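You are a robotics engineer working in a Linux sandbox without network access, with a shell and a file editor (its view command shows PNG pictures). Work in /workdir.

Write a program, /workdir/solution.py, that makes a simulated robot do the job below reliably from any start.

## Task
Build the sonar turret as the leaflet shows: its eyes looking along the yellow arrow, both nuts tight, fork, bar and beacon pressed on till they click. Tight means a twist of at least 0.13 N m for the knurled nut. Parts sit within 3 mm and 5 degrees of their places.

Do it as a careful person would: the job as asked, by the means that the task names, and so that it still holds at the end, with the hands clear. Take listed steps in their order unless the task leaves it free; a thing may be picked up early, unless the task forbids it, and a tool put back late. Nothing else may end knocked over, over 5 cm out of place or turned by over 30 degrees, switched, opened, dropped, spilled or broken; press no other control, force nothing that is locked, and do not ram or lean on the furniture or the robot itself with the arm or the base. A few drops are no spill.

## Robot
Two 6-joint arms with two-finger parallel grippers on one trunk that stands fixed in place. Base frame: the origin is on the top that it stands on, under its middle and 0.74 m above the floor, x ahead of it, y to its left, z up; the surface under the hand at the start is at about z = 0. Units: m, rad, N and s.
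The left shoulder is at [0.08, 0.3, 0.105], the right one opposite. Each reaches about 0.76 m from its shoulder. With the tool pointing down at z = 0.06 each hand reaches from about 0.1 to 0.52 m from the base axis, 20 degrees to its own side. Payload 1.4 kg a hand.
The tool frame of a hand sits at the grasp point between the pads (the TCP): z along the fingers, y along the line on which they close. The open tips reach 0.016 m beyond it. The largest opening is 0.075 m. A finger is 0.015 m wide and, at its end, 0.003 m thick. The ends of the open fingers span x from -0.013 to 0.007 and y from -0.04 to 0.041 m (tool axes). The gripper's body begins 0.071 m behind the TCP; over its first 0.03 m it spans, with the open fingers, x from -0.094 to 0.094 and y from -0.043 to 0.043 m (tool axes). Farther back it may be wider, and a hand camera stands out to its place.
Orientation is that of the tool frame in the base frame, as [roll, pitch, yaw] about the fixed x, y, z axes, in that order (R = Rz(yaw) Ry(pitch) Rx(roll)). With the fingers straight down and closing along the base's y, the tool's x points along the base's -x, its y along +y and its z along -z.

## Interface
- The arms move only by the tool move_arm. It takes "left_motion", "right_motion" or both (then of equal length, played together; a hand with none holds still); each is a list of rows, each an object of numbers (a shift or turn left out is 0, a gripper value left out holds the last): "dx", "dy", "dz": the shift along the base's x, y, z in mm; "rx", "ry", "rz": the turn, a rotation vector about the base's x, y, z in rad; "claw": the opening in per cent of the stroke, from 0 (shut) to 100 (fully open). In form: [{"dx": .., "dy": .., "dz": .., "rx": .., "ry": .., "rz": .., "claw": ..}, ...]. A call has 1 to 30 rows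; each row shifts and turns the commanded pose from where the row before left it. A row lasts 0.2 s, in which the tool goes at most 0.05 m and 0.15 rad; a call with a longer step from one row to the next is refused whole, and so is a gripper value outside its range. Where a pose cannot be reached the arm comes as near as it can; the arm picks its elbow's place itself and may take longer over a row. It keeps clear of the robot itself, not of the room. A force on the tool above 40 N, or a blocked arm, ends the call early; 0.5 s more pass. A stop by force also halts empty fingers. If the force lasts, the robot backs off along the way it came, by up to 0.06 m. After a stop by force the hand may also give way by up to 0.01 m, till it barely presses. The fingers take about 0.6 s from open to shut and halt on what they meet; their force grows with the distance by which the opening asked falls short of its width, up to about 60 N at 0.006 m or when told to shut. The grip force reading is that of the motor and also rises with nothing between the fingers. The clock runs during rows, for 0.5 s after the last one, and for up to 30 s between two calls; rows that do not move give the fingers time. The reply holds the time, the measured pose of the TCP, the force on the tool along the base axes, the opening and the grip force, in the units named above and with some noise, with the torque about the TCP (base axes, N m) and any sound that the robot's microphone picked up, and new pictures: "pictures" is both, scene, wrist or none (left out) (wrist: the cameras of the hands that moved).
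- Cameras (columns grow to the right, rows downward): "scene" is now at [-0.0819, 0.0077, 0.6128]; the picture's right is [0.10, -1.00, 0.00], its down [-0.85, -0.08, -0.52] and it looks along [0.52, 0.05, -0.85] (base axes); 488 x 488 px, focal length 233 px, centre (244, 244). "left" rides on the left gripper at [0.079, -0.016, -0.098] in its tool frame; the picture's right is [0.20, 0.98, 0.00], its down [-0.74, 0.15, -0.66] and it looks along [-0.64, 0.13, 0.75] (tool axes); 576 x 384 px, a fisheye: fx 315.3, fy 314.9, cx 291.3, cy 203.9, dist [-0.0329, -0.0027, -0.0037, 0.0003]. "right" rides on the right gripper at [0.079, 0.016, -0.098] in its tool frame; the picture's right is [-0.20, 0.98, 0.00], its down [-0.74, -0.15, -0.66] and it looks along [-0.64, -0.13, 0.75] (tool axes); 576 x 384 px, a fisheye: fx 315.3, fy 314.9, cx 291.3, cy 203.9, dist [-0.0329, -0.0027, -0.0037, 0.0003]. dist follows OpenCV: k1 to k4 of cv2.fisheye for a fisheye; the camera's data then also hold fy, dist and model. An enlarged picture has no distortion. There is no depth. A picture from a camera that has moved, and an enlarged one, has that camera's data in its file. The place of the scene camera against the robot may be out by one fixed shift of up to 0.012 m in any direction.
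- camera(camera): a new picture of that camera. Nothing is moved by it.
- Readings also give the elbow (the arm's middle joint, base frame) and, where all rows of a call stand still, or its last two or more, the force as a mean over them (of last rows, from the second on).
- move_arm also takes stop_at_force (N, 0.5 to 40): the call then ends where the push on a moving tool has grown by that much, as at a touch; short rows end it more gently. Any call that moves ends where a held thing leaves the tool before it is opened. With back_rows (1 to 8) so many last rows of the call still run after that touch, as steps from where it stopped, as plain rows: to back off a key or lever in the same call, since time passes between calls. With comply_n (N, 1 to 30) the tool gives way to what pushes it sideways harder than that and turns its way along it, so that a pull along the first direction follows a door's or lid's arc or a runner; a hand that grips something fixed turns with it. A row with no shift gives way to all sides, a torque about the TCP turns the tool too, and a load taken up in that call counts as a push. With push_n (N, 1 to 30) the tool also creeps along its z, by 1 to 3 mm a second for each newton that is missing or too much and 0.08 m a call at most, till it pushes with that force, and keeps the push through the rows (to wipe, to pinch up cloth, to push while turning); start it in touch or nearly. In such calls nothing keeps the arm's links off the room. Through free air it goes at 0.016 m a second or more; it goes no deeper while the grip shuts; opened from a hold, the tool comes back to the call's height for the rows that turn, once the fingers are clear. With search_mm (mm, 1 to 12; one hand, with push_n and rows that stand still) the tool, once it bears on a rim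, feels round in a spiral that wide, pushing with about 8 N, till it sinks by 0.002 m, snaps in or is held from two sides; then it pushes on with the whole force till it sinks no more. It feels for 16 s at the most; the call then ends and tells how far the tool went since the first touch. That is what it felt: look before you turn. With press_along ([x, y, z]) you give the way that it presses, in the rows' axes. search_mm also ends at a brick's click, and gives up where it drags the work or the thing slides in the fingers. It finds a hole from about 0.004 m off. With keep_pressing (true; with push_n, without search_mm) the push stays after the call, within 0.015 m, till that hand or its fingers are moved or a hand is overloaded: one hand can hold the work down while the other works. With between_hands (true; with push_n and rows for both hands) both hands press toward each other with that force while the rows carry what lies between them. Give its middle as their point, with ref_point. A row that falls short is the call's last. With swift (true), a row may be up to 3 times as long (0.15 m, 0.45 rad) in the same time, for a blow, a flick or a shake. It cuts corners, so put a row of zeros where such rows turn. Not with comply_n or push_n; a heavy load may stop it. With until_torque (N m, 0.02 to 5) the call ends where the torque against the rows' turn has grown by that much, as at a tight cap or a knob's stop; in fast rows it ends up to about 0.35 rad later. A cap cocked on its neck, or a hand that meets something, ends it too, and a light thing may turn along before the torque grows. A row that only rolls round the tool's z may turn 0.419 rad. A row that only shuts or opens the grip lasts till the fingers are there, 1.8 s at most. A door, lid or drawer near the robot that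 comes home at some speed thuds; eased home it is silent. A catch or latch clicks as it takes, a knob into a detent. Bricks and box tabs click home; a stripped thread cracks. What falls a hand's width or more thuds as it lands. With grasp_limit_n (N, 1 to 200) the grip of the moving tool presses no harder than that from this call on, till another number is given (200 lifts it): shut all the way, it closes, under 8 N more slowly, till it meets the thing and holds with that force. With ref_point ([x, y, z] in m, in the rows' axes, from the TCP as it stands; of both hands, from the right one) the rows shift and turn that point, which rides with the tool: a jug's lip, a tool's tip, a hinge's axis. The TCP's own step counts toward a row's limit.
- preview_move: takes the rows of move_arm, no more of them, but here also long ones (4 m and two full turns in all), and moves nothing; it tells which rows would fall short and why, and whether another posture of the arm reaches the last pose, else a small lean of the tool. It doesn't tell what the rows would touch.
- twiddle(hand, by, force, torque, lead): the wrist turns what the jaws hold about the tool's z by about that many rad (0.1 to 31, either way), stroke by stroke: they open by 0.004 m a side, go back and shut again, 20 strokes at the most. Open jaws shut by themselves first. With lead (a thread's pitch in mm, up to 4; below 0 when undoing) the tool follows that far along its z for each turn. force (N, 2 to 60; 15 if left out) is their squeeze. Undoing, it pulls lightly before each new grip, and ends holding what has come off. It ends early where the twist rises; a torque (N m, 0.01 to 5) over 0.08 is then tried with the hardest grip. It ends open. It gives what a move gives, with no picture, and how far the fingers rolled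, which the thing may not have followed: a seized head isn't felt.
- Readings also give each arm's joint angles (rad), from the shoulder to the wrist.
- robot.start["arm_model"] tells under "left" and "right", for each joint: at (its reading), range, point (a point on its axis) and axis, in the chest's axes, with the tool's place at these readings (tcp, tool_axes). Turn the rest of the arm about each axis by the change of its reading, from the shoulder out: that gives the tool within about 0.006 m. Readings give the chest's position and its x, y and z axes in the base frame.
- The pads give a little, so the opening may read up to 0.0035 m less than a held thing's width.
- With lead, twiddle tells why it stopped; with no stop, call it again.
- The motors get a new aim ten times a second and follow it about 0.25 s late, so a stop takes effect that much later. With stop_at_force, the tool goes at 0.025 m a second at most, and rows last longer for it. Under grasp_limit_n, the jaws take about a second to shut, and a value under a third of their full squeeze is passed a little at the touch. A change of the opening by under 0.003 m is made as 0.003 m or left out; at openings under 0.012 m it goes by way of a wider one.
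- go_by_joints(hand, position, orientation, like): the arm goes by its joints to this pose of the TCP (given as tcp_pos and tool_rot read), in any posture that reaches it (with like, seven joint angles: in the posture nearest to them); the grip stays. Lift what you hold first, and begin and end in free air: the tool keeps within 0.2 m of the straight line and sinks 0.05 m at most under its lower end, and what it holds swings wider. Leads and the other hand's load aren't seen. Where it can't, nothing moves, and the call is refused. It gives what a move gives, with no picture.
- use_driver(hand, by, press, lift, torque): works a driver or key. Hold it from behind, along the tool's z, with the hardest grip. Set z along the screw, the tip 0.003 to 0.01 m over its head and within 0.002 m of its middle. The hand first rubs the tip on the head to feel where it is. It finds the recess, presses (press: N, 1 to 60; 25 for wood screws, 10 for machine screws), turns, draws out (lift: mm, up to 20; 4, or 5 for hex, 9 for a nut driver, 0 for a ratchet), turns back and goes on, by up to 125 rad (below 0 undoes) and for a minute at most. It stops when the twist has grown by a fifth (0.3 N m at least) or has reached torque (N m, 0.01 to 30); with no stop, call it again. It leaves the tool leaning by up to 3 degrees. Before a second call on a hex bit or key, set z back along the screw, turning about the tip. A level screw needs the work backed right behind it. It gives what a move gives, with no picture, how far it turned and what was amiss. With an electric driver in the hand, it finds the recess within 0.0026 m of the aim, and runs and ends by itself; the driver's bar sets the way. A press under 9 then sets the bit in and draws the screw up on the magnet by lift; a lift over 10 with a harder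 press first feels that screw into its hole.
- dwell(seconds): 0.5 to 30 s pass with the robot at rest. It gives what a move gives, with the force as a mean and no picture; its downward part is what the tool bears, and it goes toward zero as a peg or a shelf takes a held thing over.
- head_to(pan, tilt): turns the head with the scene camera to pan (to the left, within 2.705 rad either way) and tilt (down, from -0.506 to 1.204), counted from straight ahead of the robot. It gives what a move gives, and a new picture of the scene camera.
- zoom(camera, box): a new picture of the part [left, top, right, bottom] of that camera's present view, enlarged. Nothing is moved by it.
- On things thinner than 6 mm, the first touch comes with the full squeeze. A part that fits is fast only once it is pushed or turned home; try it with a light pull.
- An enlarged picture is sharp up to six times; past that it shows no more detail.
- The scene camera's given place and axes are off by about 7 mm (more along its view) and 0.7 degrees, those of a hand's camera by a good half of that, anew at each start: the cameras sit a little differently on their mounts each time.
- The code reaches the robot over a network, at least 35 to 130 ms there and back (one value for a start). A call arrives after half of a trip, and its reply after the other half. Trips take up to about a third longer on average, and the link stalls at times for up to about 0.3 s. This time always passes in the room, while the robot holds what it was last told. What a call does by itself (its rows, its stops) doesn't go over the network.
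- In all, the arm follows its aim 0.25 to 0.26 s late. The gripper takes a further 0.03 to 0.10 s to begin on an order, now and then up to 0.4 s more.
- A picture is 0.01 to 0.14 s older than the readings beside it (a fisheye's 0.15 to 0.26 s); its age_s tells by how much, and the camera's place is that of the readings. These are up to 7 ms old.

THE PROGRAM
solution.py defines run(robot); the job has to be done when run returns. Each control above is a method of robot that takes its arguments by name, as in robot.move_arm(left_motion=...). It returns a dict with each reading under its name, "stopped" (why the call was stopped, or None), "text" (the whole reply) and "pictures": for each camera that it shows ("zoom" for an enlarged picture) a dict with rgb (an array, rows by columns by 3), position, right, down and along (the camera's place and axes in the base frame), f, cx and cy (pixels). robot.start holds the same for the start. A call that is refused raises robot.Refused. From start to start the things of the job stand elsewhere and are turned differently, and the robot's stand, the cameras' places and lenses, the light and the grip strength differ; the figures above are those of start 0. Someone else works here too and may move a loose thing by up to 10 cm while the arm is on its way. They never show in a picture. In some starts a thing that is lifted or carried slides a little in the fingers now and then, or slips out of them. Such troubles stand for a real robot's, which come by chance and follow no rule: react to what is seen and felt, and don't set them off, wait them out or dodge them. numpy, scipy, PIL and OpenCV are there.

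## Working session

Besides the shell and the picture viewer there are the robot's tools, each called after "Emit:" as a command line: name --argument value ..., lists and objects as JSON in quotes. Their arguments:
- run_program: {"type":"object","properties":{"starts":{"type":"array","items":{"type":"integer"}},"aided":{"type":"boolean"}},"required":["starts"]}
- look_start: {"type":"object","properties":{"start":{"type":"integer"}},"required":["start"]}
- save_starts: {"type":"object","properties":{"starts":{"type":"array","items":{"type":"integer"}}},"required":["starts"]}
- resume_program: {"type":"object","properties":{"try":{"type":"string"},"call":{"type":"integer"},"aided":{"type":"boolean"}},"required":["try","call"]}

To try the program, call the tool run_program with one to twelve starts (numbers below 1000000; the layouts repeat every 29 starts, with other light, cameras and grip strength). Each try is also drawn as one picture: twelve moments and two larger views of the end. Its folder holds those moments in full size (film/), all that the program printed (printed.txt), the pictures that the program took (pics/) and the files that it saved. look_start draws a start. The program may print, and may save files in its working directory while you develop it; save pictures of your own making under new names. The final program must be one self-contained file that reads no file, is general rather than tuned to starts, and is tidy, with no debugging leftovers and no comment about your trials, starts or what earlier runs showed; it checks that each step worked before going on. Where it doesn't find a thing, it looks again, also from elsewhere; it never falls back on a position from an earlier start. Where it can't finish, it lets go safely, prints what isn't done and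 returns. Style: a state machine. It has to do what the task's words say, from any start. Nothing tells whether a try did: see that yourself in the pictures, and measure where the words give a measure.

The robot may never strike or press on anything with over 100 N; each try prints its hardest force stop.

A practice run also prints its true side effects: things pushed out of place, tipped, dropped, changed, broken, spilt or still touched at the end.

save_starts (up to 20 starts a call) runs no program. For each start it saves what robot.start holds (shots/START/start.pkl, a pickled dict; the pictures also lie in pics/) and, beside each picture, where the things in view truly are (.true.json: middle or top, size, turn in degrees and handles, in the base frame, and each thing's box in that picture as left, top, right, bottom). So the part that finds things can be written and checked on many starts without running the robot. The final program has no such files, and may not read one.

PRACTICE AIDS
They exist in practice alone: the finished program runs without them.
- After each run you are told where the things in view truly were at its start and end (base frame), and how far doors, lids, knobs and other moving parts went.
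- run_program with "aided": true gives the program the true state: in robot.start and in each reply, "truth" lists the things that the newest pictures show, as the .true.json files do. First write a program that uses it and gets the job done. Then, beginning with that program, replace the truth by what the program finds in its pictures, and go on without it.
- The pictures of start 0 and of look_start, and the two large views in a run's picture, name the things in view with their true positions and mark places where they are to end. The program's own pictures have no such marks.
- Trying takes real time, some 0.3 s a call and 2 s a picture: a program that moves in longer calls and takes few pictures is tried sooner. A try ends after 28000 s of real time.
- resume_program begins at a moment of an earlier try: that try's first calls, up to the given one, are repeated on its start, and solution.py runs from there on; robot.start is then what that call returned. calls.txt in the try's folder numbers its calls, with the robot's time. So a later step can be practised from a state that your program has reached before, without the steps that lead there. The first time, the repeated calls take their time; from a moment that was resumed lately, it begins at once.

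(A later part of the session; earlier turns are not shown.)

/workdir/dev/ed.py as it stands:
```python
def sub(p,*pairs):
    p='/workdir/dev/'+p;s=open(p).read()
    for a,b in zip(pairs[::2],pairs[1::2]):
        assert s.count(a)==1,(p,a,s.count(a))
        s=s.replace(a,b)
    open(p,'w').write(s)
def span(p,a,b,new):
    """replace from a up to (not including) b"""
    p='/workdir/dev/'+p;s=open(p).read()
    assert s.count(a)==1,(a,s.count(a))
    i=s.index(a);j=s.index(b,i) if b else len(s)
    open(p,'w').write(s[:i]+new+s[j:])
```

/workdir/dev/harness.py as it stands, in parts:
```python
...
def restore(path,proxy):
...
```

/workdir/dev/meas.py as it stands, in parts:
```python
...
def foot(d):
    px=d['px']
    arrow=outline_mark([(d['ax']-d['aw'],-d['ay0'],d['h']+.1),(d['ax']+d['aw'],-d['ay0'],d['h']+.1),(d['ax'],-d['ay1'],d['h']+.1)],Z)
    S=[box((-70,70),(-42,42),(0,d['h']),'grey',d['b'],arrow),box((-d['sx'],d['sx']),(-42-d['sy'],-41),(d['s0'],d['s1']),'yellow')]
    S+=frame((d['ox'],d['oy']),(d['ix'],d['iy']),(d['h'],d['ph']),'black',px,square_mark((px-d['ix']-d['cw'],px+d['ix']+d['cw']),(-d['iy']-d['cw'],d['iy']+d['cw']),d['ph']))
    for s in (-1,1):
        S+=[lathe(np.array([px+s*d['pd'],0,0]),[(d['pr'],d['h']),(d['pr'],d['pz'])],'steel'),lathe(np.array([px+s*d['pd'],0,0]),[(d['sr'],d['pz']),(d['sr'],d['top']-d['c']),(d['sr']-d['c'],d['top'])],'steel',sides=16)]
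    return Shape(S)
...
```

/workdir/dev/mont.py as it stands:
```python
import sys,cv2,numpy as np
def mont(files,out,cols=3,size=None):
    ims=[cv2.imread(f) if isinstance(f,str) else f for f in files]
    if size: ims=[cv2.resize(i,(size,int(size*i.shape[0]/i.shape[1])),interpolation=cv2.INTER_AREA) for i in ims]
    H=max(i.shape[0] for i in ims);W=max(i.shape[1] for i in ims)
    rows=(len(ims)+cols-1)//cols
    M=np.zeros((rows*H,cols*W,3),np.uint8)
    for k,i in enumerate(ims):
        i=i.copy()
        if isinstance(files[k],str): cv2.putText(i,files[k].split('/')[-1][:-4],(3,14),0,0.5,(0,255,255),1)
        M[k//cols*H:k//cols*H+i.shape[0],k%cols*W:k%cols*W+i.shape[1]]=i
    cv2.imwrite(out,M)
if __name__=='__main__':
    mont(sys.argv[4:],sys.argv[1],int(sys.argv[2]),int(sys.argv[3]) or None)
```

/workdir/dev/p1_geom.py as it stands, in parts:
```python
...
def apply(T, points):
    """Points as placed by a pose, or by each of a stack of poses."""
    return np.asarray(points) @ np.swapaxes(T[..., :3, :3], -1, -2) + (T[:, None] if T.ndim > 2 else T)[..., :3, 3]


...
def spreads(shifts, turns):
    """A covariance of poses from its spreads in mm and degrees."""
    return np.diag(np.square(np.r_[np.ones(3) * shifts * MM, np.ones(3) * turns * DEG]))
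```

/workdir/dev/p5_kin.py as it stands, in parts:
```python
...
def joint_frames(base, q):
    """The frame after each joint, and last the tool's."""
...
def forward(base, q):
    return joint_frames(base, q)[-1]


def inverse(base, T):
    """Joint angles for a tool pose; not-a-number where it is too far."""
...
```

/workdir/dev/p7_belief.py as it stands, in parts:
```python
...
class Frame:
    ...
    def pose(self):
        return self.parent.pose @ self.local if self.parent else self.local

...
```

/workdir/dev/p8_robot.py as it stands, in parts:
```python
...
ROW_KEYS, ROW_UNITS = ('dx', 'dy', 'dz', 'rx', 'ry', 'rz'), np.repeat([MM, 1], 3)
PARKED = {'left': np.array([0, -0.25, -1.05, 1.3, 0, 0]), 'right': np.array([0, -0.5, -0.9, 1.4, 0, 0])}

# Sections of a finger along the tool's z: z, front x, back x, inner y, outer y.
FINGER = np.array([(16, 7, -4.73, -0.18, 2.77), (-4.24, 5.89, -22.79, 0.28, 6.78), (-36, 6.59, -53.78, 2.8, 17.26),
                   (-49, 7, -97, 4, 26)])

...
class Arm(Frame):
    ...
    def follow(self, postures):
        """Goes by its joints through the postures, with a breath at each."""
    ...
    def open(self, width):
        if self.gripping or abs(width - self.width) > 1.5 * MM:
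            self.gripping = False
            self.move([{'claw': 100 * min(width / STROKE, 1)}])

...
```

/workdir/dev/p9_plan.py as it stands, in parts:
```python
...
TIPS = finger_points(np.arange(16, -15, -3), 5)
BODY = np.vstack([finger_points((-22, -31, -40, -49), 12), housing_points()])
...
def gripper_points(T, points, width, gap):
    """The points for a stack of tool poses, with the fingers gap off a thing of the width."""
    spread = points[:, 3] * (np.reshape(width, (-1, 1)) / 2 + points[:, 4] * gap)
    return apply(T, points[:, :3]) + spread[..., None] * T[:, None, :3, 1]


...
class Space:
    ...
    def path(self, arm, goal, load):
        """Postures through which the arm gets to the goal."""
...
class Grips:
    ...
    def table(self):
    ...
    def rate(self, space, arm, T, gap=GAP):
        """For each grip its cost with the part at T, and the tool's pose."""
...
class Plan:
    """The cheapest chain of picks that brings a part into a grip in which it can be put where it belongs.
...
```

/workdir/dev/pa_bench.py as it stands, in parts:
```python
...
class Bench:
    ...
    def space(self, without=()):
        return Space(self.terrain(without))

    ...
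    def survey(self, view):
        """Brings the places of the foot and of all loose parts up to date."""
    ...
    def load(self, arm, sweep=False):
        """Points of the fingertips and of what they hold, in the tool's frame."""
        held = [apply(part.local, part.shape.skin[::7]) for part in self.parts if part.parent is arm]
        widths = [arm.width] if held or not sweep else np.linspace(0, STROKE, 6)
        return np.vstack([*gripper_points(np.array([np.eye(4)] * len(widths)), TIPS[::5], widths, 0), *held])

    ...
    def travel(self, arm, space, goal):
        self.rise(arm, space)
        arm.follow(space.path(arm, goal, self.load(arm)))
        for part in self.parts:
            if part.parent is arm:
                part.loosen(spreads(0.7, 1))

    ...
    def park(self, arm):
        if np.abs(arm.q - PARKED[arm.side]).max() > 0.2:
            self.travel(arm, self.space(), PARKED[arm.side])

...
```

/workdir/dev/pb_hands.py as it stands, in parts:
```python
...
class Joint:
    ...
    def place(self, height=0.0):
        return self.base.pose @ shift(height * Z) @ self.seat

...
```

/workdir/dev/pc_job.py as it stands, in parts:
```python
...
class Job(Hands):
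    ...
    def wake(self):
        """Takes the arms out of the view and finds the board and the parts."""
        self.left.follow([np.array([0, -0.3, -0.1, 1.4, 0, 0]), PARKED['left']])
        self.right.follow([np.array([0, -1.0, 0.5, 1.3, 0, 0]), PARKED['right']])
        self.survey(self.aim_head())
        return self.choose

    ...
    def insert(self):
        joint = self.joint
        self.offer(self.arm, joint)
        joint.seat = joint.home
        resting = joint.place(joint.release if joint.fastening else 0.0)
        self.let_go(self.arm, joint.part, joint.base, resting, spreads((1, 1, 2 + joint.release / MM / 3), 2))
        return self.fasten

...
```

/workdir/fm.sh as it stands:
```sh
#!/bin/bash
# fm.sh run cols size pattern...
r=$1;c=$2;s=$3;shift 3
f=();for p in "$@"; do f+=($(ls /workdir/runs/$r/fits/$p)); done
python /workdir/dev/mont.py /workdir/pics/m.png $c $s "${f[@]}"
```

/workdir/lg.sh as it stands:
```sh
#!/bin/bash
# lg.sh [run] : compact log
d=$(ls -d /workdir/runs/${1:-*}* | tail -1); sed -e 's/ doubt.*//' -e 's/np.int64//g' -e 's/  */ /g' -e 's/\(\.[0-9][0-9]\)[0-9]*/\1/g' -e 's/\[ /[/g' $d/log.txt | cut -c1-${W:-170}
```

```bash
cd /workdir; python - <<'E'
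import sys;sys.path.insert(0,'dev')
from p9_plan import *
import json,glob
out=[]
for s in range(29):
    L=json.load(open(glob.glob(f'shots/{s}/pics/*scene.true.json')[0]))['things']
    g=lambda n:[t for t in L if n in t['name']]
    b=g('board')[0];B=pose(rot(b['yaw']*DEG*Z),(*b['centre'][:2],0))
    r=[]
    for q in (PARKED['left'],np.array([0,-.4,-.75,1.4,0,0]),np.array([0,-1,.7,1.25,0,0]),np.array([0,-.36,.35,1.08,0,0])):
        T=forward(BASES['right'],q);p=gripper_points(T[None],np.vstack([TIPS,BODY]),[.075],0)[0]
        r.append(apply(inv(B),p)[:,1].max())
    out.append((s,b['yaw'],*np.round(apply(inv(B),BASES['right'])[:2],2),*np.round(r,2)))
print(np.array(out).round(2))
print(forward(BASES['right'],np.array([0,-.4,-.75,1.4,0,0]))[:3,3],inverse(BASES['right'],forward(BASES['right'],np.array([0,-.4,-.75,1.4,0,0]))))
E
```

```text
[[ 0.00e+00 -1.35e+02  4.70e-01  7.00e-02  2.50e-01  2.40e-01  2.30e-01
   3.30e-01]
 [ 1.00e+00 -1.35e+02  4.70e-01  7.00e-02  2.50e-01  2.40e-01  2.30e-01
   3.30e-01]
 [ 2.00e+00 -9.30e+01  2.90e-01 -2.80e-01 -6.00e-02 -7.00e-02 -1.00e-01
   4.00e-02]
 [ 3.00e+00 -8.60e+01  5.30e-01 -2.90e-01 -7.00e-02 -9.00e-02 -1.20e-01
   2.00e-02]
 [ 4.00e+00 -1.35e+02  4.60e-01  6.00e-02  2.50e-01  2.30e-01  2.30e-01
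   3.30e-01]
 [ 5.00e+00 -1.35e+02  4.70e-01  7.00e-02  2.50e-01  2.40e-01  2.30e-01
   3.30e-01]
 [ 6.00e+00 -1.35e+02  4.70e-01  7.00e-02  2.50e-01  2.40e-01  2.30e-01
   3.30e-01]
 [ 7.00e+00 -9.00e+01  5.40e-01 -2.30e-01 -1.00e-02 -3.00e-02 -6.00e-02
   8.00e-02]
 [ 8.00e+00 -1.35e+02  5.00e-01  1.00e-01  2.80e-01  2.70e-01  2.60e-01
   3.60e-01]
 [ 9.00e+00 -1.33e+02  4.80e-01  5.00e-02  2.40e-01  2.30e-01  2.20e-01
   3.20e-01]
 [ 1.00e+01 -1.35e+02  4.70e-01  7.00e-02  2.50e-01  2.40e-01  2.30e-01
   3.30e-01]
 [ 1.10e+01 -1.35e+02  4.70e-01  7.00e-02  2.50e-01  2.40e-01  2.30e-01
   3.30e-01]
 [ 1.20e+01 -1.37e+02  4.70e-01  7.00e-02  2.50e-01  2.40e-01  2.30e-01
   3.30e-01]
 [ 1.30e+01 -1.35e+02  4.50e-01  6.00e-02  2.40e-01  2.30e-01  2.30e-01
   3.30e-01]
 [ 1.40e+01 -1.34e+02  4.60e-01  6.00e-02  2.40e-01  2.30e-01  2.20e-01
   3.30e-01]
 [ 1.50e+01 -1.35e+02  4.70e-01  7.00e-02  2.50e-01  2.40e-01  2.30e-01
   3.30e-01]
 [ 1.60e+01 -1.35e+02  4.90e-01  6.00e-02  2.40e-01  2.30e-01  2.20e-01
   3.20e-01]
 [ 1.70e+01 -1.36e+02  4.50e-01  6.00e-02  2.40e-01  2.30e-01  2.30e-01
   3.20e-01]
 [ 1.80e+01 -9.50e+01  5.60e-01 -2.20e-01 -0.00e+00 -2.00e-02 -5.00e-02
   9.00e-02]
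 [ 1.90e+01 -9.40e+01  5.70e-01 -2.40e-01 -2.00e-02 -3.00e-02 -7.00e-02
   8.00e-02]
 [ 2.00e+01 -1.35e+02  4.70e-01  7.00e-02  2.50e-01  2.40e-01  2.30e-01
   3.30e-01]
 [ 2.10e+01 -1.36e+02  5.00e-01  1.40e-01  3.20e-01  3.10e-01  3.00e-01
   4.00e-01]
 [ 2.20e+01 -1.35e+02  4.70e-01  7.00e-02  2.50e-01  2.40e-01  2.30e-01
   3.30e-01]
 [ 2.30e+01 -1.35e+02  4.80e-01  1.00e-01  2.80e-01  2.70e-01  2.60e-01
   3.60e-01]
 [ 2.40e+01 -1.35e+02  4.70e-01  7.00e-02  2.50e-01  2.40e-01  2.30e-01
   3.30e-01]
 [ 2.50e+01 -1.37e+02  5.00e-01  7.00e-02  2.50e-01  2.30e-01  2.30e-01
   3.20e-01]
 [ 2.60e+01 -1.34e+02  4.70e-01  7.00e-02  2.50e-01  2.40e-01  2.30e-01
   3.30e-01]
 [ 2.70e+01 -1.35e+02  4.70e-01  7.00e-02  2.50e-01  2.40e-01  2.30e-01
   3.30e-01]
 [ 2.80e+01 -1.35e+02  4.50e-01  5.00e-02  2.30e-01  2.20e-01  2.10e-01
   3.10e-01]]
[ 0.24454792 -0.3         0.49418846] [ 0.   -0.4  -0.75  1.4   0.    0.  ]
```

```bash
cd /workdir; python - <<'E'
import sys;sys.path.insert(0,'dev')
from p9_plan import *
P=PARKED['left']
for st in (np.array([0,-.36,.35,1.08,0,0]),np.array([0,.45,-.25,1.39,0,0])):
  for via in ([0,-.3,-.1,1.4,0,0],[0,-.6,0,1.4,0,0],[0,-.7,0.1,1.4,0,0]):
    q=np.vstack([np.linspace(st,via,8),np.linspace(via,P,8)])
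    F=joint_frames(BASES['right'],q);p=gripper_points(F[-1],np.vstack([TIPS,BODY]),np.full(16,.075),0)
    print(via,p[...,0].max(1).round(2),p[...,2].min().round(2),(F[4,:,0,3].min()-.06).round(3))
E
```

```text
[0, -0.3, -0.1, 1.4, 0, 0] [0.37 0.37 0.37 0.37 0.36 0.36 0.36 0.35 0.35 0.35 0.34 0.33 0.33 0.32
 0.3  0.28] 0.17 0.036
[0, -0.6, 0, 1.4, 0, 0] [0.37 0.36 0.35 0.34 0.32 0.31 0.29 0.27 0.27 0.27 0.28 0.28 0.29 0.29
 0.29 0.28] 0.17 0.036
[0, -0.7, 0.1, 1.4, 0, 0] [0.37 0.36 0.34 0.33 0.31 0.29 0.27 0.25 0.25 0.25 0.26 0.27 0.28 0.28
 0.28 0.28] 0.17 0.036
[0, -0.3, -0.1, 1.4, 0, 0] [0.5  0.48 0.47 0.45 0.43 0.41 0.38 0.35 0.35 0.35 0.34 0.33 0.33 0.32
 0.3  0.28] 0.1 0.036
[0, -0.6, 0, 1.4, 0, 0] [0.5  0.48 0.45 0.42 0.39 0.35 0.31 0.27 0.27 0.27 0.28 0.28 0.29 0.29
 0.29 0.28] 0.1 0.036
[0, -0.7, 0.1, 1.4, 0, 0] [0.5  0.47 0.45 0.41 0.38 0.34 0.29 0.25 0.25 0.25 0.26 0.27 0.28 0.28
 0.28 0.28] 0.1 0.036
```

```bash
cd /workdir/dev; python - <<'E'
from ed import *
span('p8_robot.py',"PARKED = {","\n\n# Sections","DRAWN_BACK, PARKED = np.array([(0, -0.6, 0, 1.4, 0, 0), (0, -0.25, -1.05, 1.3, 0, 0)])")
sub('p9_plan.py',"PARKED['left']","PARKED")
sub('pa_bench.py',"if np.abs(arm.q - PARKED[arm.side]).max() > 0.2:\n            self.travel(arm, self.space(), PARKED[arm.side])","if np.abs(arm.q - PARKED).max() > 0.2:\n            self.travel(arm, self.space(), PARKED)")
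span('pc_job.py',"        self.left.follow([np.array","        self.survey(self.aim","        for arm in self.arms:\n            arm.follow([DRAWN_BACK, PARKED])\n")
E
grep -n PARKED p*.py
```

```text
p8_robot.py:9:DRAWN_BACK, PARKED = np.array([(0, -0.6, 0, 1.4, 0, 0), (0, -0.25, -1.05, 1.3, 0, 0)])
p9_plan.py:110:            raised += [q - a * np.eye(6)[1] for a in (0.2, 0.45, 0.8)] + [(q + PARKED) / 2]
pa_bench.py:223:        if np.abs(arm.q - PARKED).max() > 0.2:
pa_bench.py:224:            self.travel(arm, self.space(), PARKED)
pc_job.py:83:            arm.follow([DRAWN_BACK, PARKED])
```

Emit:
run_program --starts '[1,2,3,7]'

```text
start 1: the program ran to its end; ended at 842 s after 506 calls; force stops 0; side effects: none; picture: runs/048_start1/film.png
truly, at the start (base frame, m): turret foot middle [0.309, 0.108, 0.041], turned -135.0 degrees; blue pan servo middle [0.467, 0.104, 0.034], turned -116.0 degrees; clamp plate middle [0.458, 0.186, 0.025], turned -135.0 degrees; sonar sensor middle [0.227, -0.108, 0.022], turned -130.0 degrees; knurled nut middle [0.261, 0.273, 0.006], turned 81.0 degrees; sensor fork middle [0.382, -0.022, 0.018], turned -139.0 degrees; top bar middle [0.246, 0.165, 0.019], turned -148.0 degrees; red beacon middle [0.288, -0.097, 0.02], turned -56.0 degrees; turret parts board middle [0.341, 0.077, 0.013], turned -135.0 degrees; leaflet middle [0.504, -0.087, 0.133], turned -135.0 degrees; teal club t-shirt middle [0.695, 0.439, 0.043], its own corners (two of the hem, then the upper outer ends) [[0.779, 0.532, 0.009], [0.692, 0.413, 0.002], [0.69, 0.582, 0.003], [0.797, 0.453, 0.001]], the middle of its top edge [0.583, 0.367, 0.011], 13% lying open
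truly, at the end (base frame, m): turret foot middle [0.307, 0.112, 0.041], turned -134.0 degrees; blue pan servo middle [0.314, 0.119, 0.049], turned -134.0 degrees; clamp plate middle [0.313, 0.12, 0.057], turned 46.0 degrees; sonar sensor middle [0.303, 0.115, 0.093], turned -133.0 degrees; knurled nut middle [0.286, 0.091, 0.065], turned -10.0 degrees; knurled nut middle [0.341, 0.149, 0.065], turned 130.0 degrees; sensor fork middle [0.307, 0.112, 0.089], turned 46.0 degrees; top bar middle [0.246, 0.166, 0.019], turned -148.0 degrees; red beacon middle [0.288, -0.097, 0.02], turned -54.0 degrees
the first nut withstood 0.30 N m
the second nut withstood 0.34 N m
fetch: there is no way to take the bar
fetch: there is no way to take the bar
fetch: there is no way to take the bar
fetch: there is no way to take the bar
fetch: there is no way to take the bar
fetch: there is no way to take the bar
fetch: there is no way to take the bar
fetch: there is no way to take the bar
fetch: there is no way to take the bar
Not done: the bar, the beacon.

start 2: the program ran to its end; ended at 985 s after 584 calls; force stops 0; side effects: none; picture: runs/048_start2/film.png
truly, at the start (base frame, m): turret foot middle [0.185, 0.07, 0.036], turned 2.0 degrees; blue pan servo middle [0.354, 0.27, 0.01], turned 36.0 degrees; clamp plate middle [0.364, 0.13, 0.025], turned -93.0 degrees; sonar sensor middle [0.418, -0.27, 0.022], turned 3.0 degrees; knurled nut middle [0.412, 0.031, 0.017], turned -153.0 degrees; knurled nut middle [0.445, -0.188, 0.017], turned -5.0 degrees; sensor fork middle [0.264, -0.219, 0.018], turned 13.0 degrees; top bar middle [0.228, -0.158, 0.019], turned 102.0 degrees; red beacon middle [0.127, -0.085, 0.009], turned 63.0 degrees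; teal club t-shirt middle [0.331, 0.452, 0.043], its own corners (two of the hem, then the upper outer ends) [[0.324, 0.577, 0.009], [0.347, 0.432, 0.002], [0.226, 0.549, 0.003], [0.394, 0.534, 0.001]], the middle of its top edge [0.303, 0.322, 0.011], 13% lying open; turret parts board middle [0.351, -0.029, 0.013], turned -93.0 degrees; leaflet middle [0.583, -0.04, 0.133], turned -93.0 degrees
truly, at the end (base frame, m): turret foot middle [0.263, 0.125, 0.041], turned -90.0 degrees; blue pan servo middle [0.262, 0.135, 0.049], turned -90.0 degrees; clamp plate middle [0.262, 0.135, 0.057], turned -90.0 degrees; sonar sensor middle [0.257, 0.125, 0.093], turned -90.0 degrees; knurled nut middle [0.262, 0.175, 0.065], turned 158.0 degrees; knurled nut middle [0.263, 0.095, 0.065], turned -54.0 degrees; sensor fork middle [0.262, 0.125, 0.089], turned 90.0 degrees; top bar middle [0.262, 0.125, 0.116], turned 90.0 degrees; red beacon middle [0.262, 0.125, 0.133], turned -35.0 degrees
the first nut withstood 0.28 N m
the second nut withstood 0.29 N m
The turret is built.

start 3: the program ran to its end; ended at 491 s after 278 calls; force stops 0; side effects: none; picture: runs/048_start3/film.png
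truly, at the start (base frame, m): turret foot middle [0.269, 0.24, 0.041], turned -86.0 degrees; blue pan servo middle [0.145, 0.125, 0.01], turned -90.0 degrees; clamp plate middle [0.307, 0.404, 0.025], turned -86.0 degrees; sonar sensor middle [0.168, 0.315, 0.017], turned -20.0 degrees; knurled nut middle [0.311, 0.52, 0.006], turned 109.0 degrees; knurled nut middle [0.349, 0.154, 0.017], turned 117.0 degrees; sensor fork middle [0.345, 0.075, 0.023], turned 154.0 degrees; top bar middle [0.367, 0.328, 0.019], turned 117.0 degrees; red beacon middle [0.285, 0.02, 0.02], turned 149.0 degrees; leaflet middle [0.544, 0.261, 0.133], turned -86.0 degrees; turret parts board middle [0.313, 0.244, 0.013], turned -86.0 degrees
truly, at the end (base frame, m): turret foot middle [0.291, 0.223, 0.041], turned 45.0 degrees; blue pan servo middle [0.284, 0.217, 0.049], turned 45.0 degrees; clamp plate middle [0.284, 0.217, 0.057], turned -135.0 degrees; sonar sensor middle [0.168, 0.315, 0.016], turned -23.0 degrees; knurled nut middle [0.311, 0.52, 0.006], turned 109.0 degrees; knurled nut middle [0.312, 0.245, 0.065], turned 80.0 degrees; sensor fork middle [0.344, 0.075, 0.023], turned 155.0 degrees; top bar middle [0.368, 0.328, 0.019], turned 117.0 degrees; red beacon middle [0.285, 0.02, 0.02], turned 151.0 degrees
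the first nut withstood 0.32 N m
fetch: there is no way to take the second nut
fetch: there is no way to take the second nut
fetch: there is no way to take the second nut
fetch: there is no way to take the second nut
fetch: there is no way to take the second nut
fetch: there is no way to take the second nut
fetch: there is no way to take the second nut
fetch: there is no way to take the second nut
fetch: there is no way to take the second nut
Not done: the second nut, the fork, the sensor, the bar, the beacon.

start 7: the program ran to its end; ended at 885 s after 491 calls; force stops 0; side effects: none; picture: runs/048_start7/film.png
truly, at the start (base frame, m): turret foot middle [0.327, 0.287, 0.041], turned 10.0 degrees; blue pan servo middle [0.257, 0.528, 0.01], turned 34.0 degrees; clamp plate middle [0.292, 0.405, 0.025], turned -90.0 degrees; sonar sensor middle [0.129, 0.264, 0.008], turned -12.0 degrees; knurled nut middle [0.337, 0.202, 0.017], turned 20.0 degrees; sensor fork middle [0.125, 0.196, 0.01], turned 74.0 degrees; top bar middle [0.393, 0.406, 0.019], turned -91.0 degrees; red beacon middle [0.111, 0.054, 0.009], turned 21.0 degrees; leaflet middle [0.518, 0.245, 0.133], turned -90.0 degrees; turret parts board middle [0.287, 0.245, 0.013], turned -90.0 degrees
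truly, at the end (base frame, m): turret foot middle [0.284, 0.272, 0.041], turned 15.0 degrees; blue pan servo middle [0.274, 0.27, 0.049], turned 15.0 degrees; clamp plate middle [0.274, 0.27, 0.057], turned -165.0 degrees; sonar sensor middle [0.129, 0.264, 0.008], turned -12.0 degrees; knurled nut middle [0.313, 0.28, 0.065], turned -28.0 degrees; sensor fork middle [0.125, 0.196, 0.01], turned 75.0 degrees; top bar middle [0.393, 0.406, 0.019], turned -92.0 degrees; red beacon middle [0.111, 0.054, 0.009], turned 21.0 degrees
the first nut withstood 0.31 N m
search: the nut is nowhere to be seen
search: the nut is nowhere to be seen
search: the nut is nowhere to be seen
Not done: the second nut, the fork, the sensor, the bar, the beacon.
```

```bash
cd /workdir; W=130 ./lg.sh 048_start7 | grep -v 'see \|inspect\|twist' | head -40; python dev/mont.py pics/m.png 3 600 runs/048_start1/survey010.jpg runs/048_start3/survey0*.jpg runs/048_start7/survey0*.jpg; W=130 ./lg.sh 048_start3 | grep 'find'
```

```text
[0] == wake the servo t=0 cpu=0
[11] find foot [320. 282. 14.] up[0. 0. 1.] yaw 10
[11] find servo [263. 505. 10.] up[-0. -1. -0.] yaw 34
[11] find plate [285. 400. 24.] up[0.01 0.06 1. ] yaw 90
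[11] find nut [331. 197. 11.] up[0.08 0.05 1. ] yaw -0
[11] find nut NOT FOUND
[11] find fork [95. 197. 7.] up[0.02 0.99 0.12] yaw 75
[11] find sensor [124. 271. 13.] up[0.03 1. 0.02] yaw -13
[11] find bar [387. 402. 11.] up[0. -0.01 1. ] yaw 89
[11] find beacon [111. 34. 11.] up[0.2 0.97 -0.11] yaw -157
[11] find nut NOT FOUND
[11] == measure the servo t=9 cpu=5
[34] checkpoint servo
[34] == search the servo t=40 cpu=9
[42] find servo [263. 505. 10.] up[-0. -1. -0.] yaw 34
[42] find plate [285. 400. 24.] up[0.01 0.06 1. ] yaw 90
[42] find nut [331. 197. 11.] up[0.08 0.05 1. ] yaw -0
[42] find nut NOT FOUND
[42] find fork [95. 197. 7.] up[0.02 0.99 0.12] yaw 75
[42] find sensor [124. 271. 13.] up[0.03 1. 0.02] yaw -13
[42] find bar [387. 402. 11.] up[0. -0.01 1. ] yaw 89
[42] find beacon [111. 34. 11.] up[0.2 0.97 -0.11] yaw -157
[42] find nut NOT FOUND
[44] find nut NOT FOUND
[44] find nut NOT FOUND
[46] find nut NOT FOUND
[46] find nut NOT FOUND
[48] find nut NOT FOUND
[48] find nut NOT FOUND
[50] find nut [116. 403. 0.] up[-0.08 -0.02 1. ] yaw -4
[50] == settle the servo t=55 cpu=13
[53] identify foot True [320. 282. 14.] up[0.01 -0. 1. ] yaw 10
[58] shut 26.8/27.2
[60] set_down foot [277. 267. 14.] up[0. 0. 1.] yaw 15 toolz [-0.01 -0.01 -1. ]
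[68] identify foot True [278. 267. 14.] up[0.02 -0. 1. ] yaw 15
[68] == settle the servo t=77 cpu=16
[68] == fetch the servo t=77 cpu=17
[68] plan 10.01 left (8, 14) toolz [-0.15 0.21 -0.97] stops 108
[72] identify servo True [262. 505. 11.] up[-0.02 -1. -0. ] yaw 34
[77] shut 53.1/54.0
[9] find foot [261. 231. 14.] up[-0. 0. 1.] yaw -85
[9] find servo [162. 115. 12.] up[-0.08 1. -0.01] yaw -88
[9] find plate [297. 396. 24.] up[0.01 0.04 1. ] yaw 96
[9] find nut [344. 146. 11.] up[0.1 0.04 0.99] yaw -0
[9] find nut [300. 515. 10.] up[-0.08 1. 0. ] yaw -34
[9] find fork [330. 45. 24.] up[0.14 0.99 -0. ] yaw 155
[9] find sensor [162. 317. 20.] up[0.13 0.95 0.29] yaw -8
[9] find bar [359. 321. 11.] up[-0. -0.02 1. ] yaw 118
[9] find beacon [292. 21. 21.] up[0.03 1. -0.05] yaw -46
[122] find nut [340. 144. 11.] up[0.05 0.04 1. ] yaw -1
[126] find nut [341. 144. 11.] up[0.11 -0.04 0.99] yaw -1
[260] find nut [297. 507. 0.] up[0.02 0.05 1. ] yaw -1
```

View /workdir/pics/m.png

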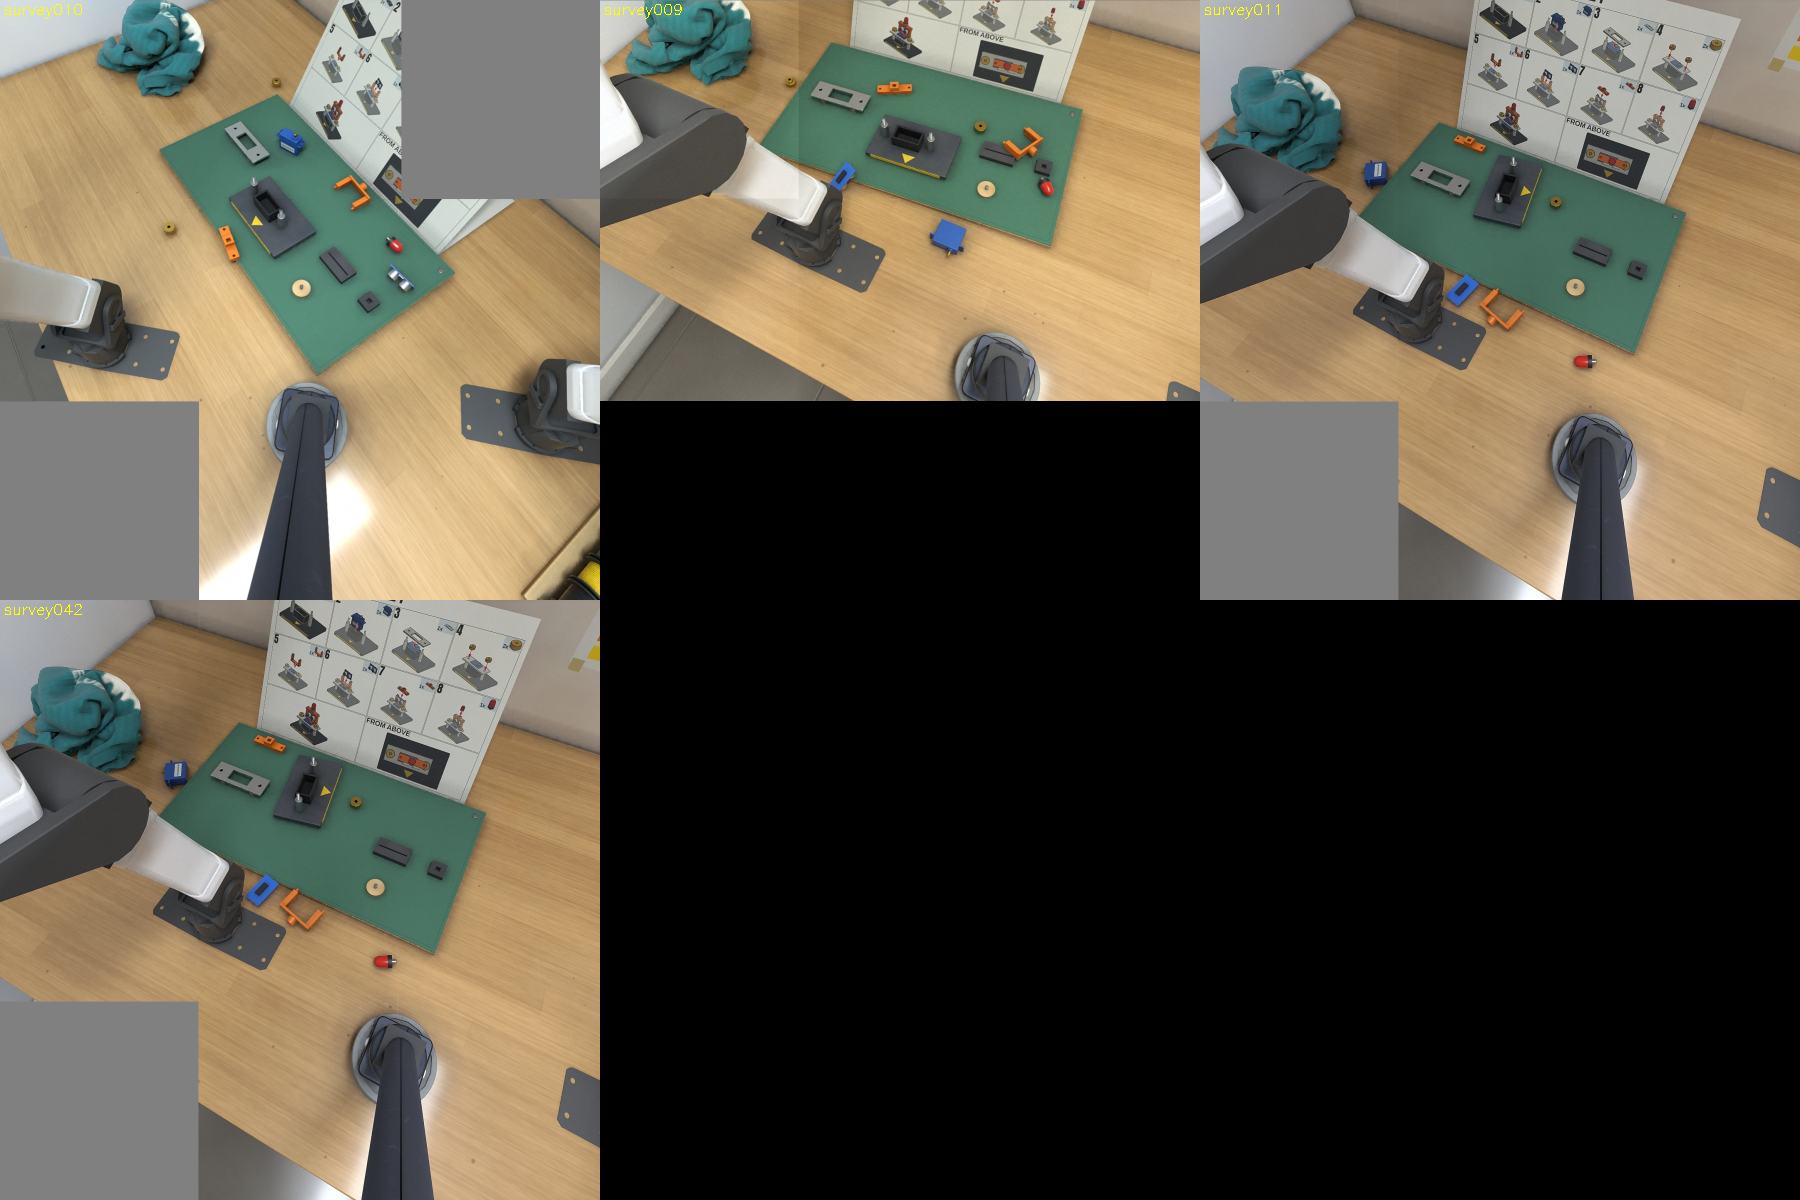

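```bash
cd /workdir; W=130 ./lg.sh 048_start7 | sed -n '/fetch the second nut/,$p' | head -24; echo; W=130 ./lg.sh 048_start3 | sed -n '/fetch the second nut/,$p' | head -14;  W=130 ./lg.sh 048_start3 | sed -n '/fetch the first nut/,/deliver/p' | head -24; ./fm.sh 048_start3 4 380 '12*nut*' '2[56]*nut*'; cp pics/m.png pics/m1.png; ls runs/048_start7/fits | tail -8
```

```text
[289] == fetch the second nut t=459 cpu=40
[289] plan 0.36 left (2, 47) toolz [0.05 -0.02 -1. ] stops 0
[292] see nut 0.22 e [18.46 -13.81 4.6 -171.64 17.93 27.87]
[293] find nut [115. 337. 0.] up[0.02 -0.01 1. ] yaw -0
[294] see nut 0.37 e [-1.74 -14.5 -2.42 7.62 -6.89 -0.81]
[294] identify nut False [115. 337. 0.] up[0.02 -0.01 1. ] yaw -0
[294] == search the second nut t=465 cpu=41
[303] find nut NOT FOUND
[303] find fork [95. 197. 7.] up[0.02 0.99 0.12] yaw 75
[303] find sensor [124. 271. 13.] up[0.03 1. 0.02] yaw -13
[303] find bar [387. 402. 11.] up[0. -0.01 1. ] yaw 89
[303] find beacon [111. 34. 11.] up[0.2 0.97 -0.11] yaw -157
[303] find nut NOT FOUND
[305] find nut NOT FOUND
[305] find nut NOT FOUND
[308] find nut NOT FOUND
[308] find nut NOT FOUND
[310] find nut NOT FOUND
[310] find nut NOT FOUND
[312] find nut NOT FOUND
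[312] find nut NOT FOUND
[314] find nut NOT FOUND
[314] find nut NOT FOUND
[316] find nut NOT FOUND

[256] == fetch the second nut t=442 cpu=32
[256] plan 1.10 left (2, 7) toolz [0.34 0.5 -0.79] stops 0
[259] see nut 0.47 e [5.05 5.06 -7.1 0.64 -2.32 6.07]
[260] find nut [297. 507. 0.] up[0.02 0.05 1. ] yaw -1
[261] see nut 0.65 e [2.38 4.03 0.99 176.28 -4.39 1.6 ]
[261] identify nut True [299. 511. 13.] up[-0. 0.02 -1. ] yaw -2
[261] == fetch the second nut t=448 cpu=34
[261] plan inf left (0, 0) toolz [0. 0.02 1. ] stops 39
[261] PRINT fetch: there is no way to take the second nut
[261] == recover the second nut t=448 cpu=36
[263] == fetch the second nut t=454 cpu=36
[263] plan inf left (0, 0) toolz [0. 0.02 1. ] stops 39
[263] PRINT fetch: there is no way to take the second nut
[263] == recover the second nut t=454 cpu=38
[118] == fetch the first nut t=173 cpu=22
[118] plan 0.35 left (2, 0) toolz [0.1 0.04 -0.99] stops 0
[121] see nut 0.61 e [-2.79 -2.24 -1.17 -1.82 4.33 -0.62]
[122] find nut [340. 144. 11.] up[0.05 0.04 1. ] yaw -1
[123] see nut 0.62 e [0.8 0.05 -0.96 -1.66 2.42 -0.19]
[123] identify nut True [340. 144. 11.] up[0.01 0.01 1. ] yaw -1
[123] == fetch the first nut t=179 cpu=24
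[123] plan 0.31 left (2, 47) toolz [0.13 -0.06 -0.99] stops 0
[125] see nut 0.66 e [0.61 0.25 -0.28 -0.85 0.6 -2.56]
[126] find nut [341. 144. 11.] up[0.11 -0.04 0.99] yaw -1
[127] see nut 0.63 e [0.3 -0.26 -0.88 1.43 4.52 -1.95]
[127] identify nut True [341. 144. 11.] up[0.03 -0.02 1. ] yaw -1
[130] see nut 0.57 e [0.87 0.47 -1.02 -0.12 -0.42 -4.14]
[134] shut 19.1/19.5
[135] == deliver the first nut t=192 cpu=26
288_1foot.jpg
288_2plate.jpg
288_3nut.jpg
289_4foot.jpg
289_5plate.jpg
289_6nut.jpg
292_7nut.jpg
294_8nut.jpg
```

View /workdir/pics/m1.png

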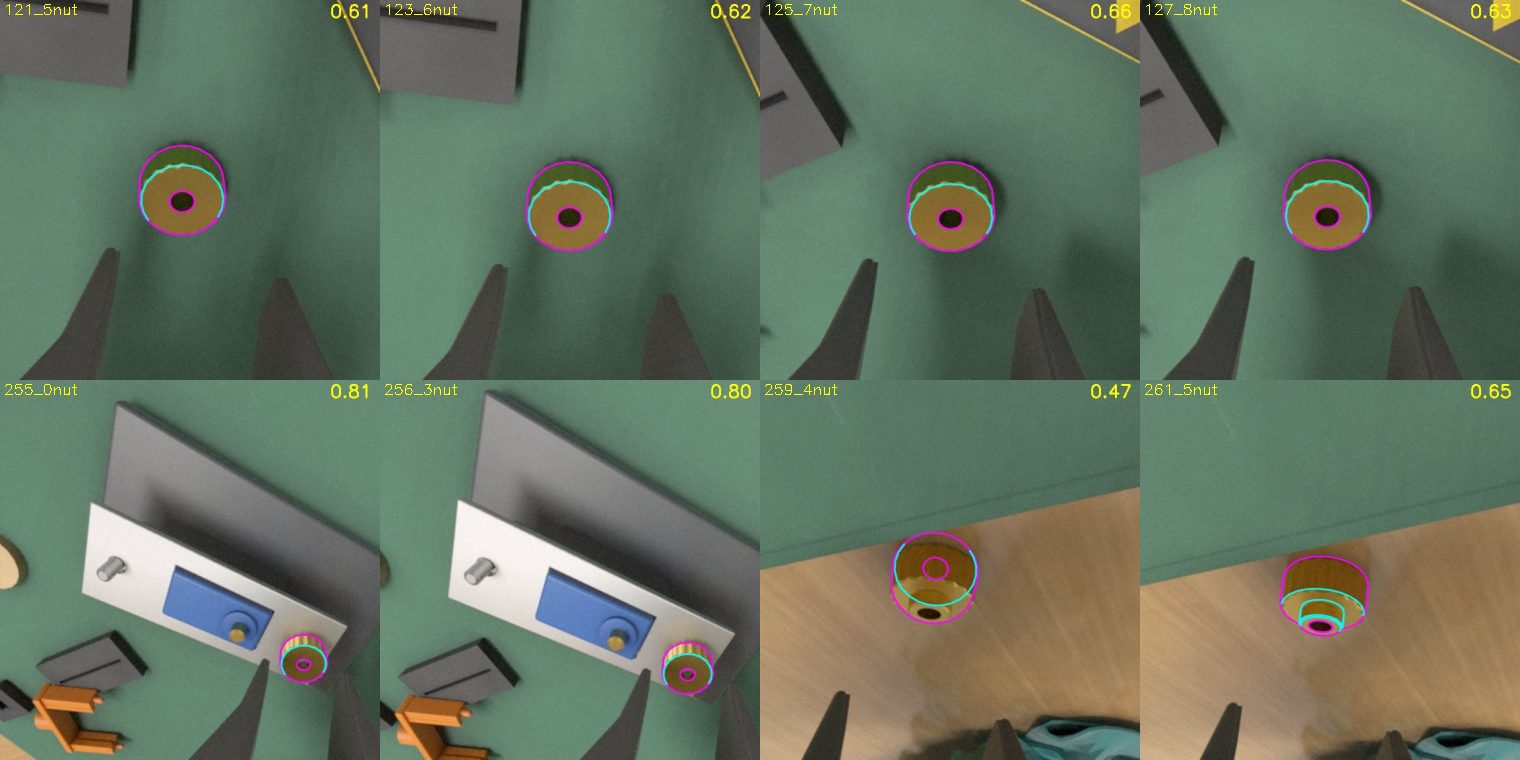

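```bash
cd /workdir; cat > dev/t1.py <<'E'
import sys,os;sys.path.insert(0,'/workdir/dev');os.chdir('/tmp')
from watch import *
job=restore('/workdir/runs/048_start3/ck_256*',None)
j=job.joint;arm=job.left
j.part.put(job.room,pose(rot(np.pi*X),(.299,.511,.0125)),spreads(1,1))
space=job.space([j.part])
placing = j.grips.rate(space, job.left, j.place(j.release), GAP / 2)[0]
t=time.time()
P=Plan(j.grips,space,{job.left:placing,job.right:placing+np.inf},j.part.pose)
print(time.time()-t)
def show(n,a):
    print(n)
    for r in a:print(''.join('.' if not np.isfinite(v) else str(min(9,int(v))) for v in r))
show('table',j.grips.table[2]);show('first',P.first[arm][0]);show('finish',placing);show('onward',P.onward[arm])
print(apply(inv(job.board),j.part.middle))
job=restore('/workdir/runs/048_start1/ck_*bar*',None)
j=job.joint;arm=job.left
space=job.space([j.part])
placing = j.grips.rate(space, job.left, j.place(j.release), GAP / 2)[0]
P=Plan(j.grips,space,{job.left:placing,job.right:placing+np.inf},j.part.pose)
show('table',j.grips.table[2]);show('first',P.first[arm][0]);show('finish',placing)
print(apply(inv(job.foot.pose),j.part.middle))
E
OMP_NUM_THREADS=1 python dev/t1.py; ./fm.sh 048_start7 4 380 '29*nut*'; ls runs/048_start7/pics | sed -n '1,400p' | grep -n "^0\?5[0-9]\|^29" | head
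```

```text
2.032989501953125
table
000000000000000000000000000000000000000000000000
000000000000000000000000000000000000000000000000
000000000000000000000000000000000000000000000000
000000000000000000000000000000000000000000000000
000000000000000000000000000000000000000000000000
000000000000000000000000000000000000000000000000
first
................................................
................................................
........................1.......................
........................1.......................
.....................000001.....................
.....................000001.....................
finish
000000002..............................100000000
000000002..............................100000000
000000001..............................100000000
000000001..............................100000000
000000000..............................100000000
000000000..............................100000000
onward
0000000025555555567.........76655555555100000000
0000000025555555567.........76655555555100000000
0000000015555555556.........76555555555100000000
0000000015555555556.........76555555555100000000
0000000005555555556.........76555555555100000000
0000000005555555556.........76555555555100000000
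[-0.28  0.02  0.01]
table
000000000000000000000000000000000000000000000000
000000000000000000000000000000000000000000000000
000000000000000000000000000000000000000000000000
000000000000000000000000000000000000000000000000
000000000000000000000000000000000000000000000000
000000000000000000000000000000000000000000000000
110000000000000000000011110000000000000000000011
110000000000000000000011110000000000000000000011
000000000000000000000000000000000000000000000000
000000000000000000000000000000000000000000000000
000000000000000000000000000000000000000000000000
000000000000000000000000000000000000000000000000
first
..................00000000000...................
..................00000000000...................
..................00000000000...................
..................00000000000...................
....................00..........................
....................00..........................
....................001.........................
....................001.........................
................................................
................................................
................................................
................................................
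finish
000011......................................1100
000011......................................1100
000111......................................1110
000111......................................1110
2.....................................2111111101
2.....................................2111111101
2.....................................2110011111
2.....................................2110011111
................................................
................................................
................................................
................................................
[ 0.01 -0.09  0.01]
71:050_zoom.json
72:050_zoom.png
73:052_zoom.json
74:052_zoom.png
75:054_zoom.json
76:054_zoom.png
77:057_zoom.json
78:057_zoom.png
173:297_zoom.json
174:297_zoom.png
```

View /workdir/pics/m.png

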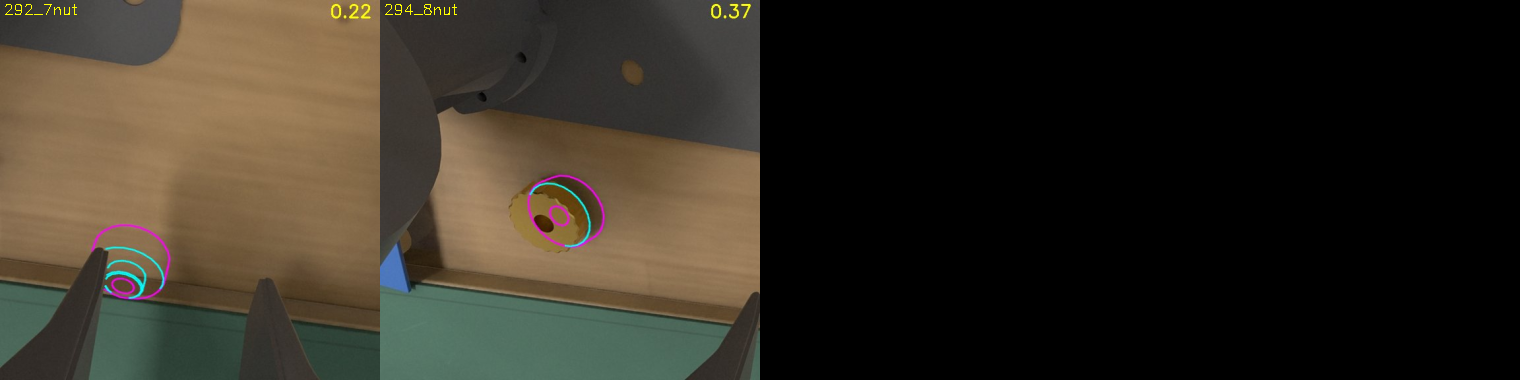

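```bash
cd /workdir; ls runs/048_start7/pics | grep png | sed -n '30,42p' | tr '\n' ' '; python dev/mont.py pics/m.png 3 500 runs/048_start7/pics/050_zoom.png runs/048_start7/pics/052_zoom.png runs/048_start7/pics/054_zoom.png runs/048_start7/pics/297_zoom.png runs/048_start7/pics/29*_zoom.png runs/048_start7/pics/30[0-9]_zoom.png; sed -n 44,56p runs/048_start7/calls.txt | cut -c1-150
```

```text
042_zoom.png 043_zoom.png 044_zoom.png 045_zoom.png 046_zoom.png 047_zoom.png 050_zoom.png 052_zoom.png 054_zoom.png 057_zoom.png 060_zoom.png 063_zoom.png 068_zoom.png 44 49.5 s zoom
45 51.5 s move_arm
46 51.6 s zoom
47 53.6 s move_arm
48 53.7 s zoom
49 55.4 s move_arm
50 55.5 s zoom
51 57.2 s move_arm
52 60.3 s move_arm
53 60.4 s zoom
54 62.0 s move_arm
55 62.0 s zoom
56 63.2 s move_arm
```

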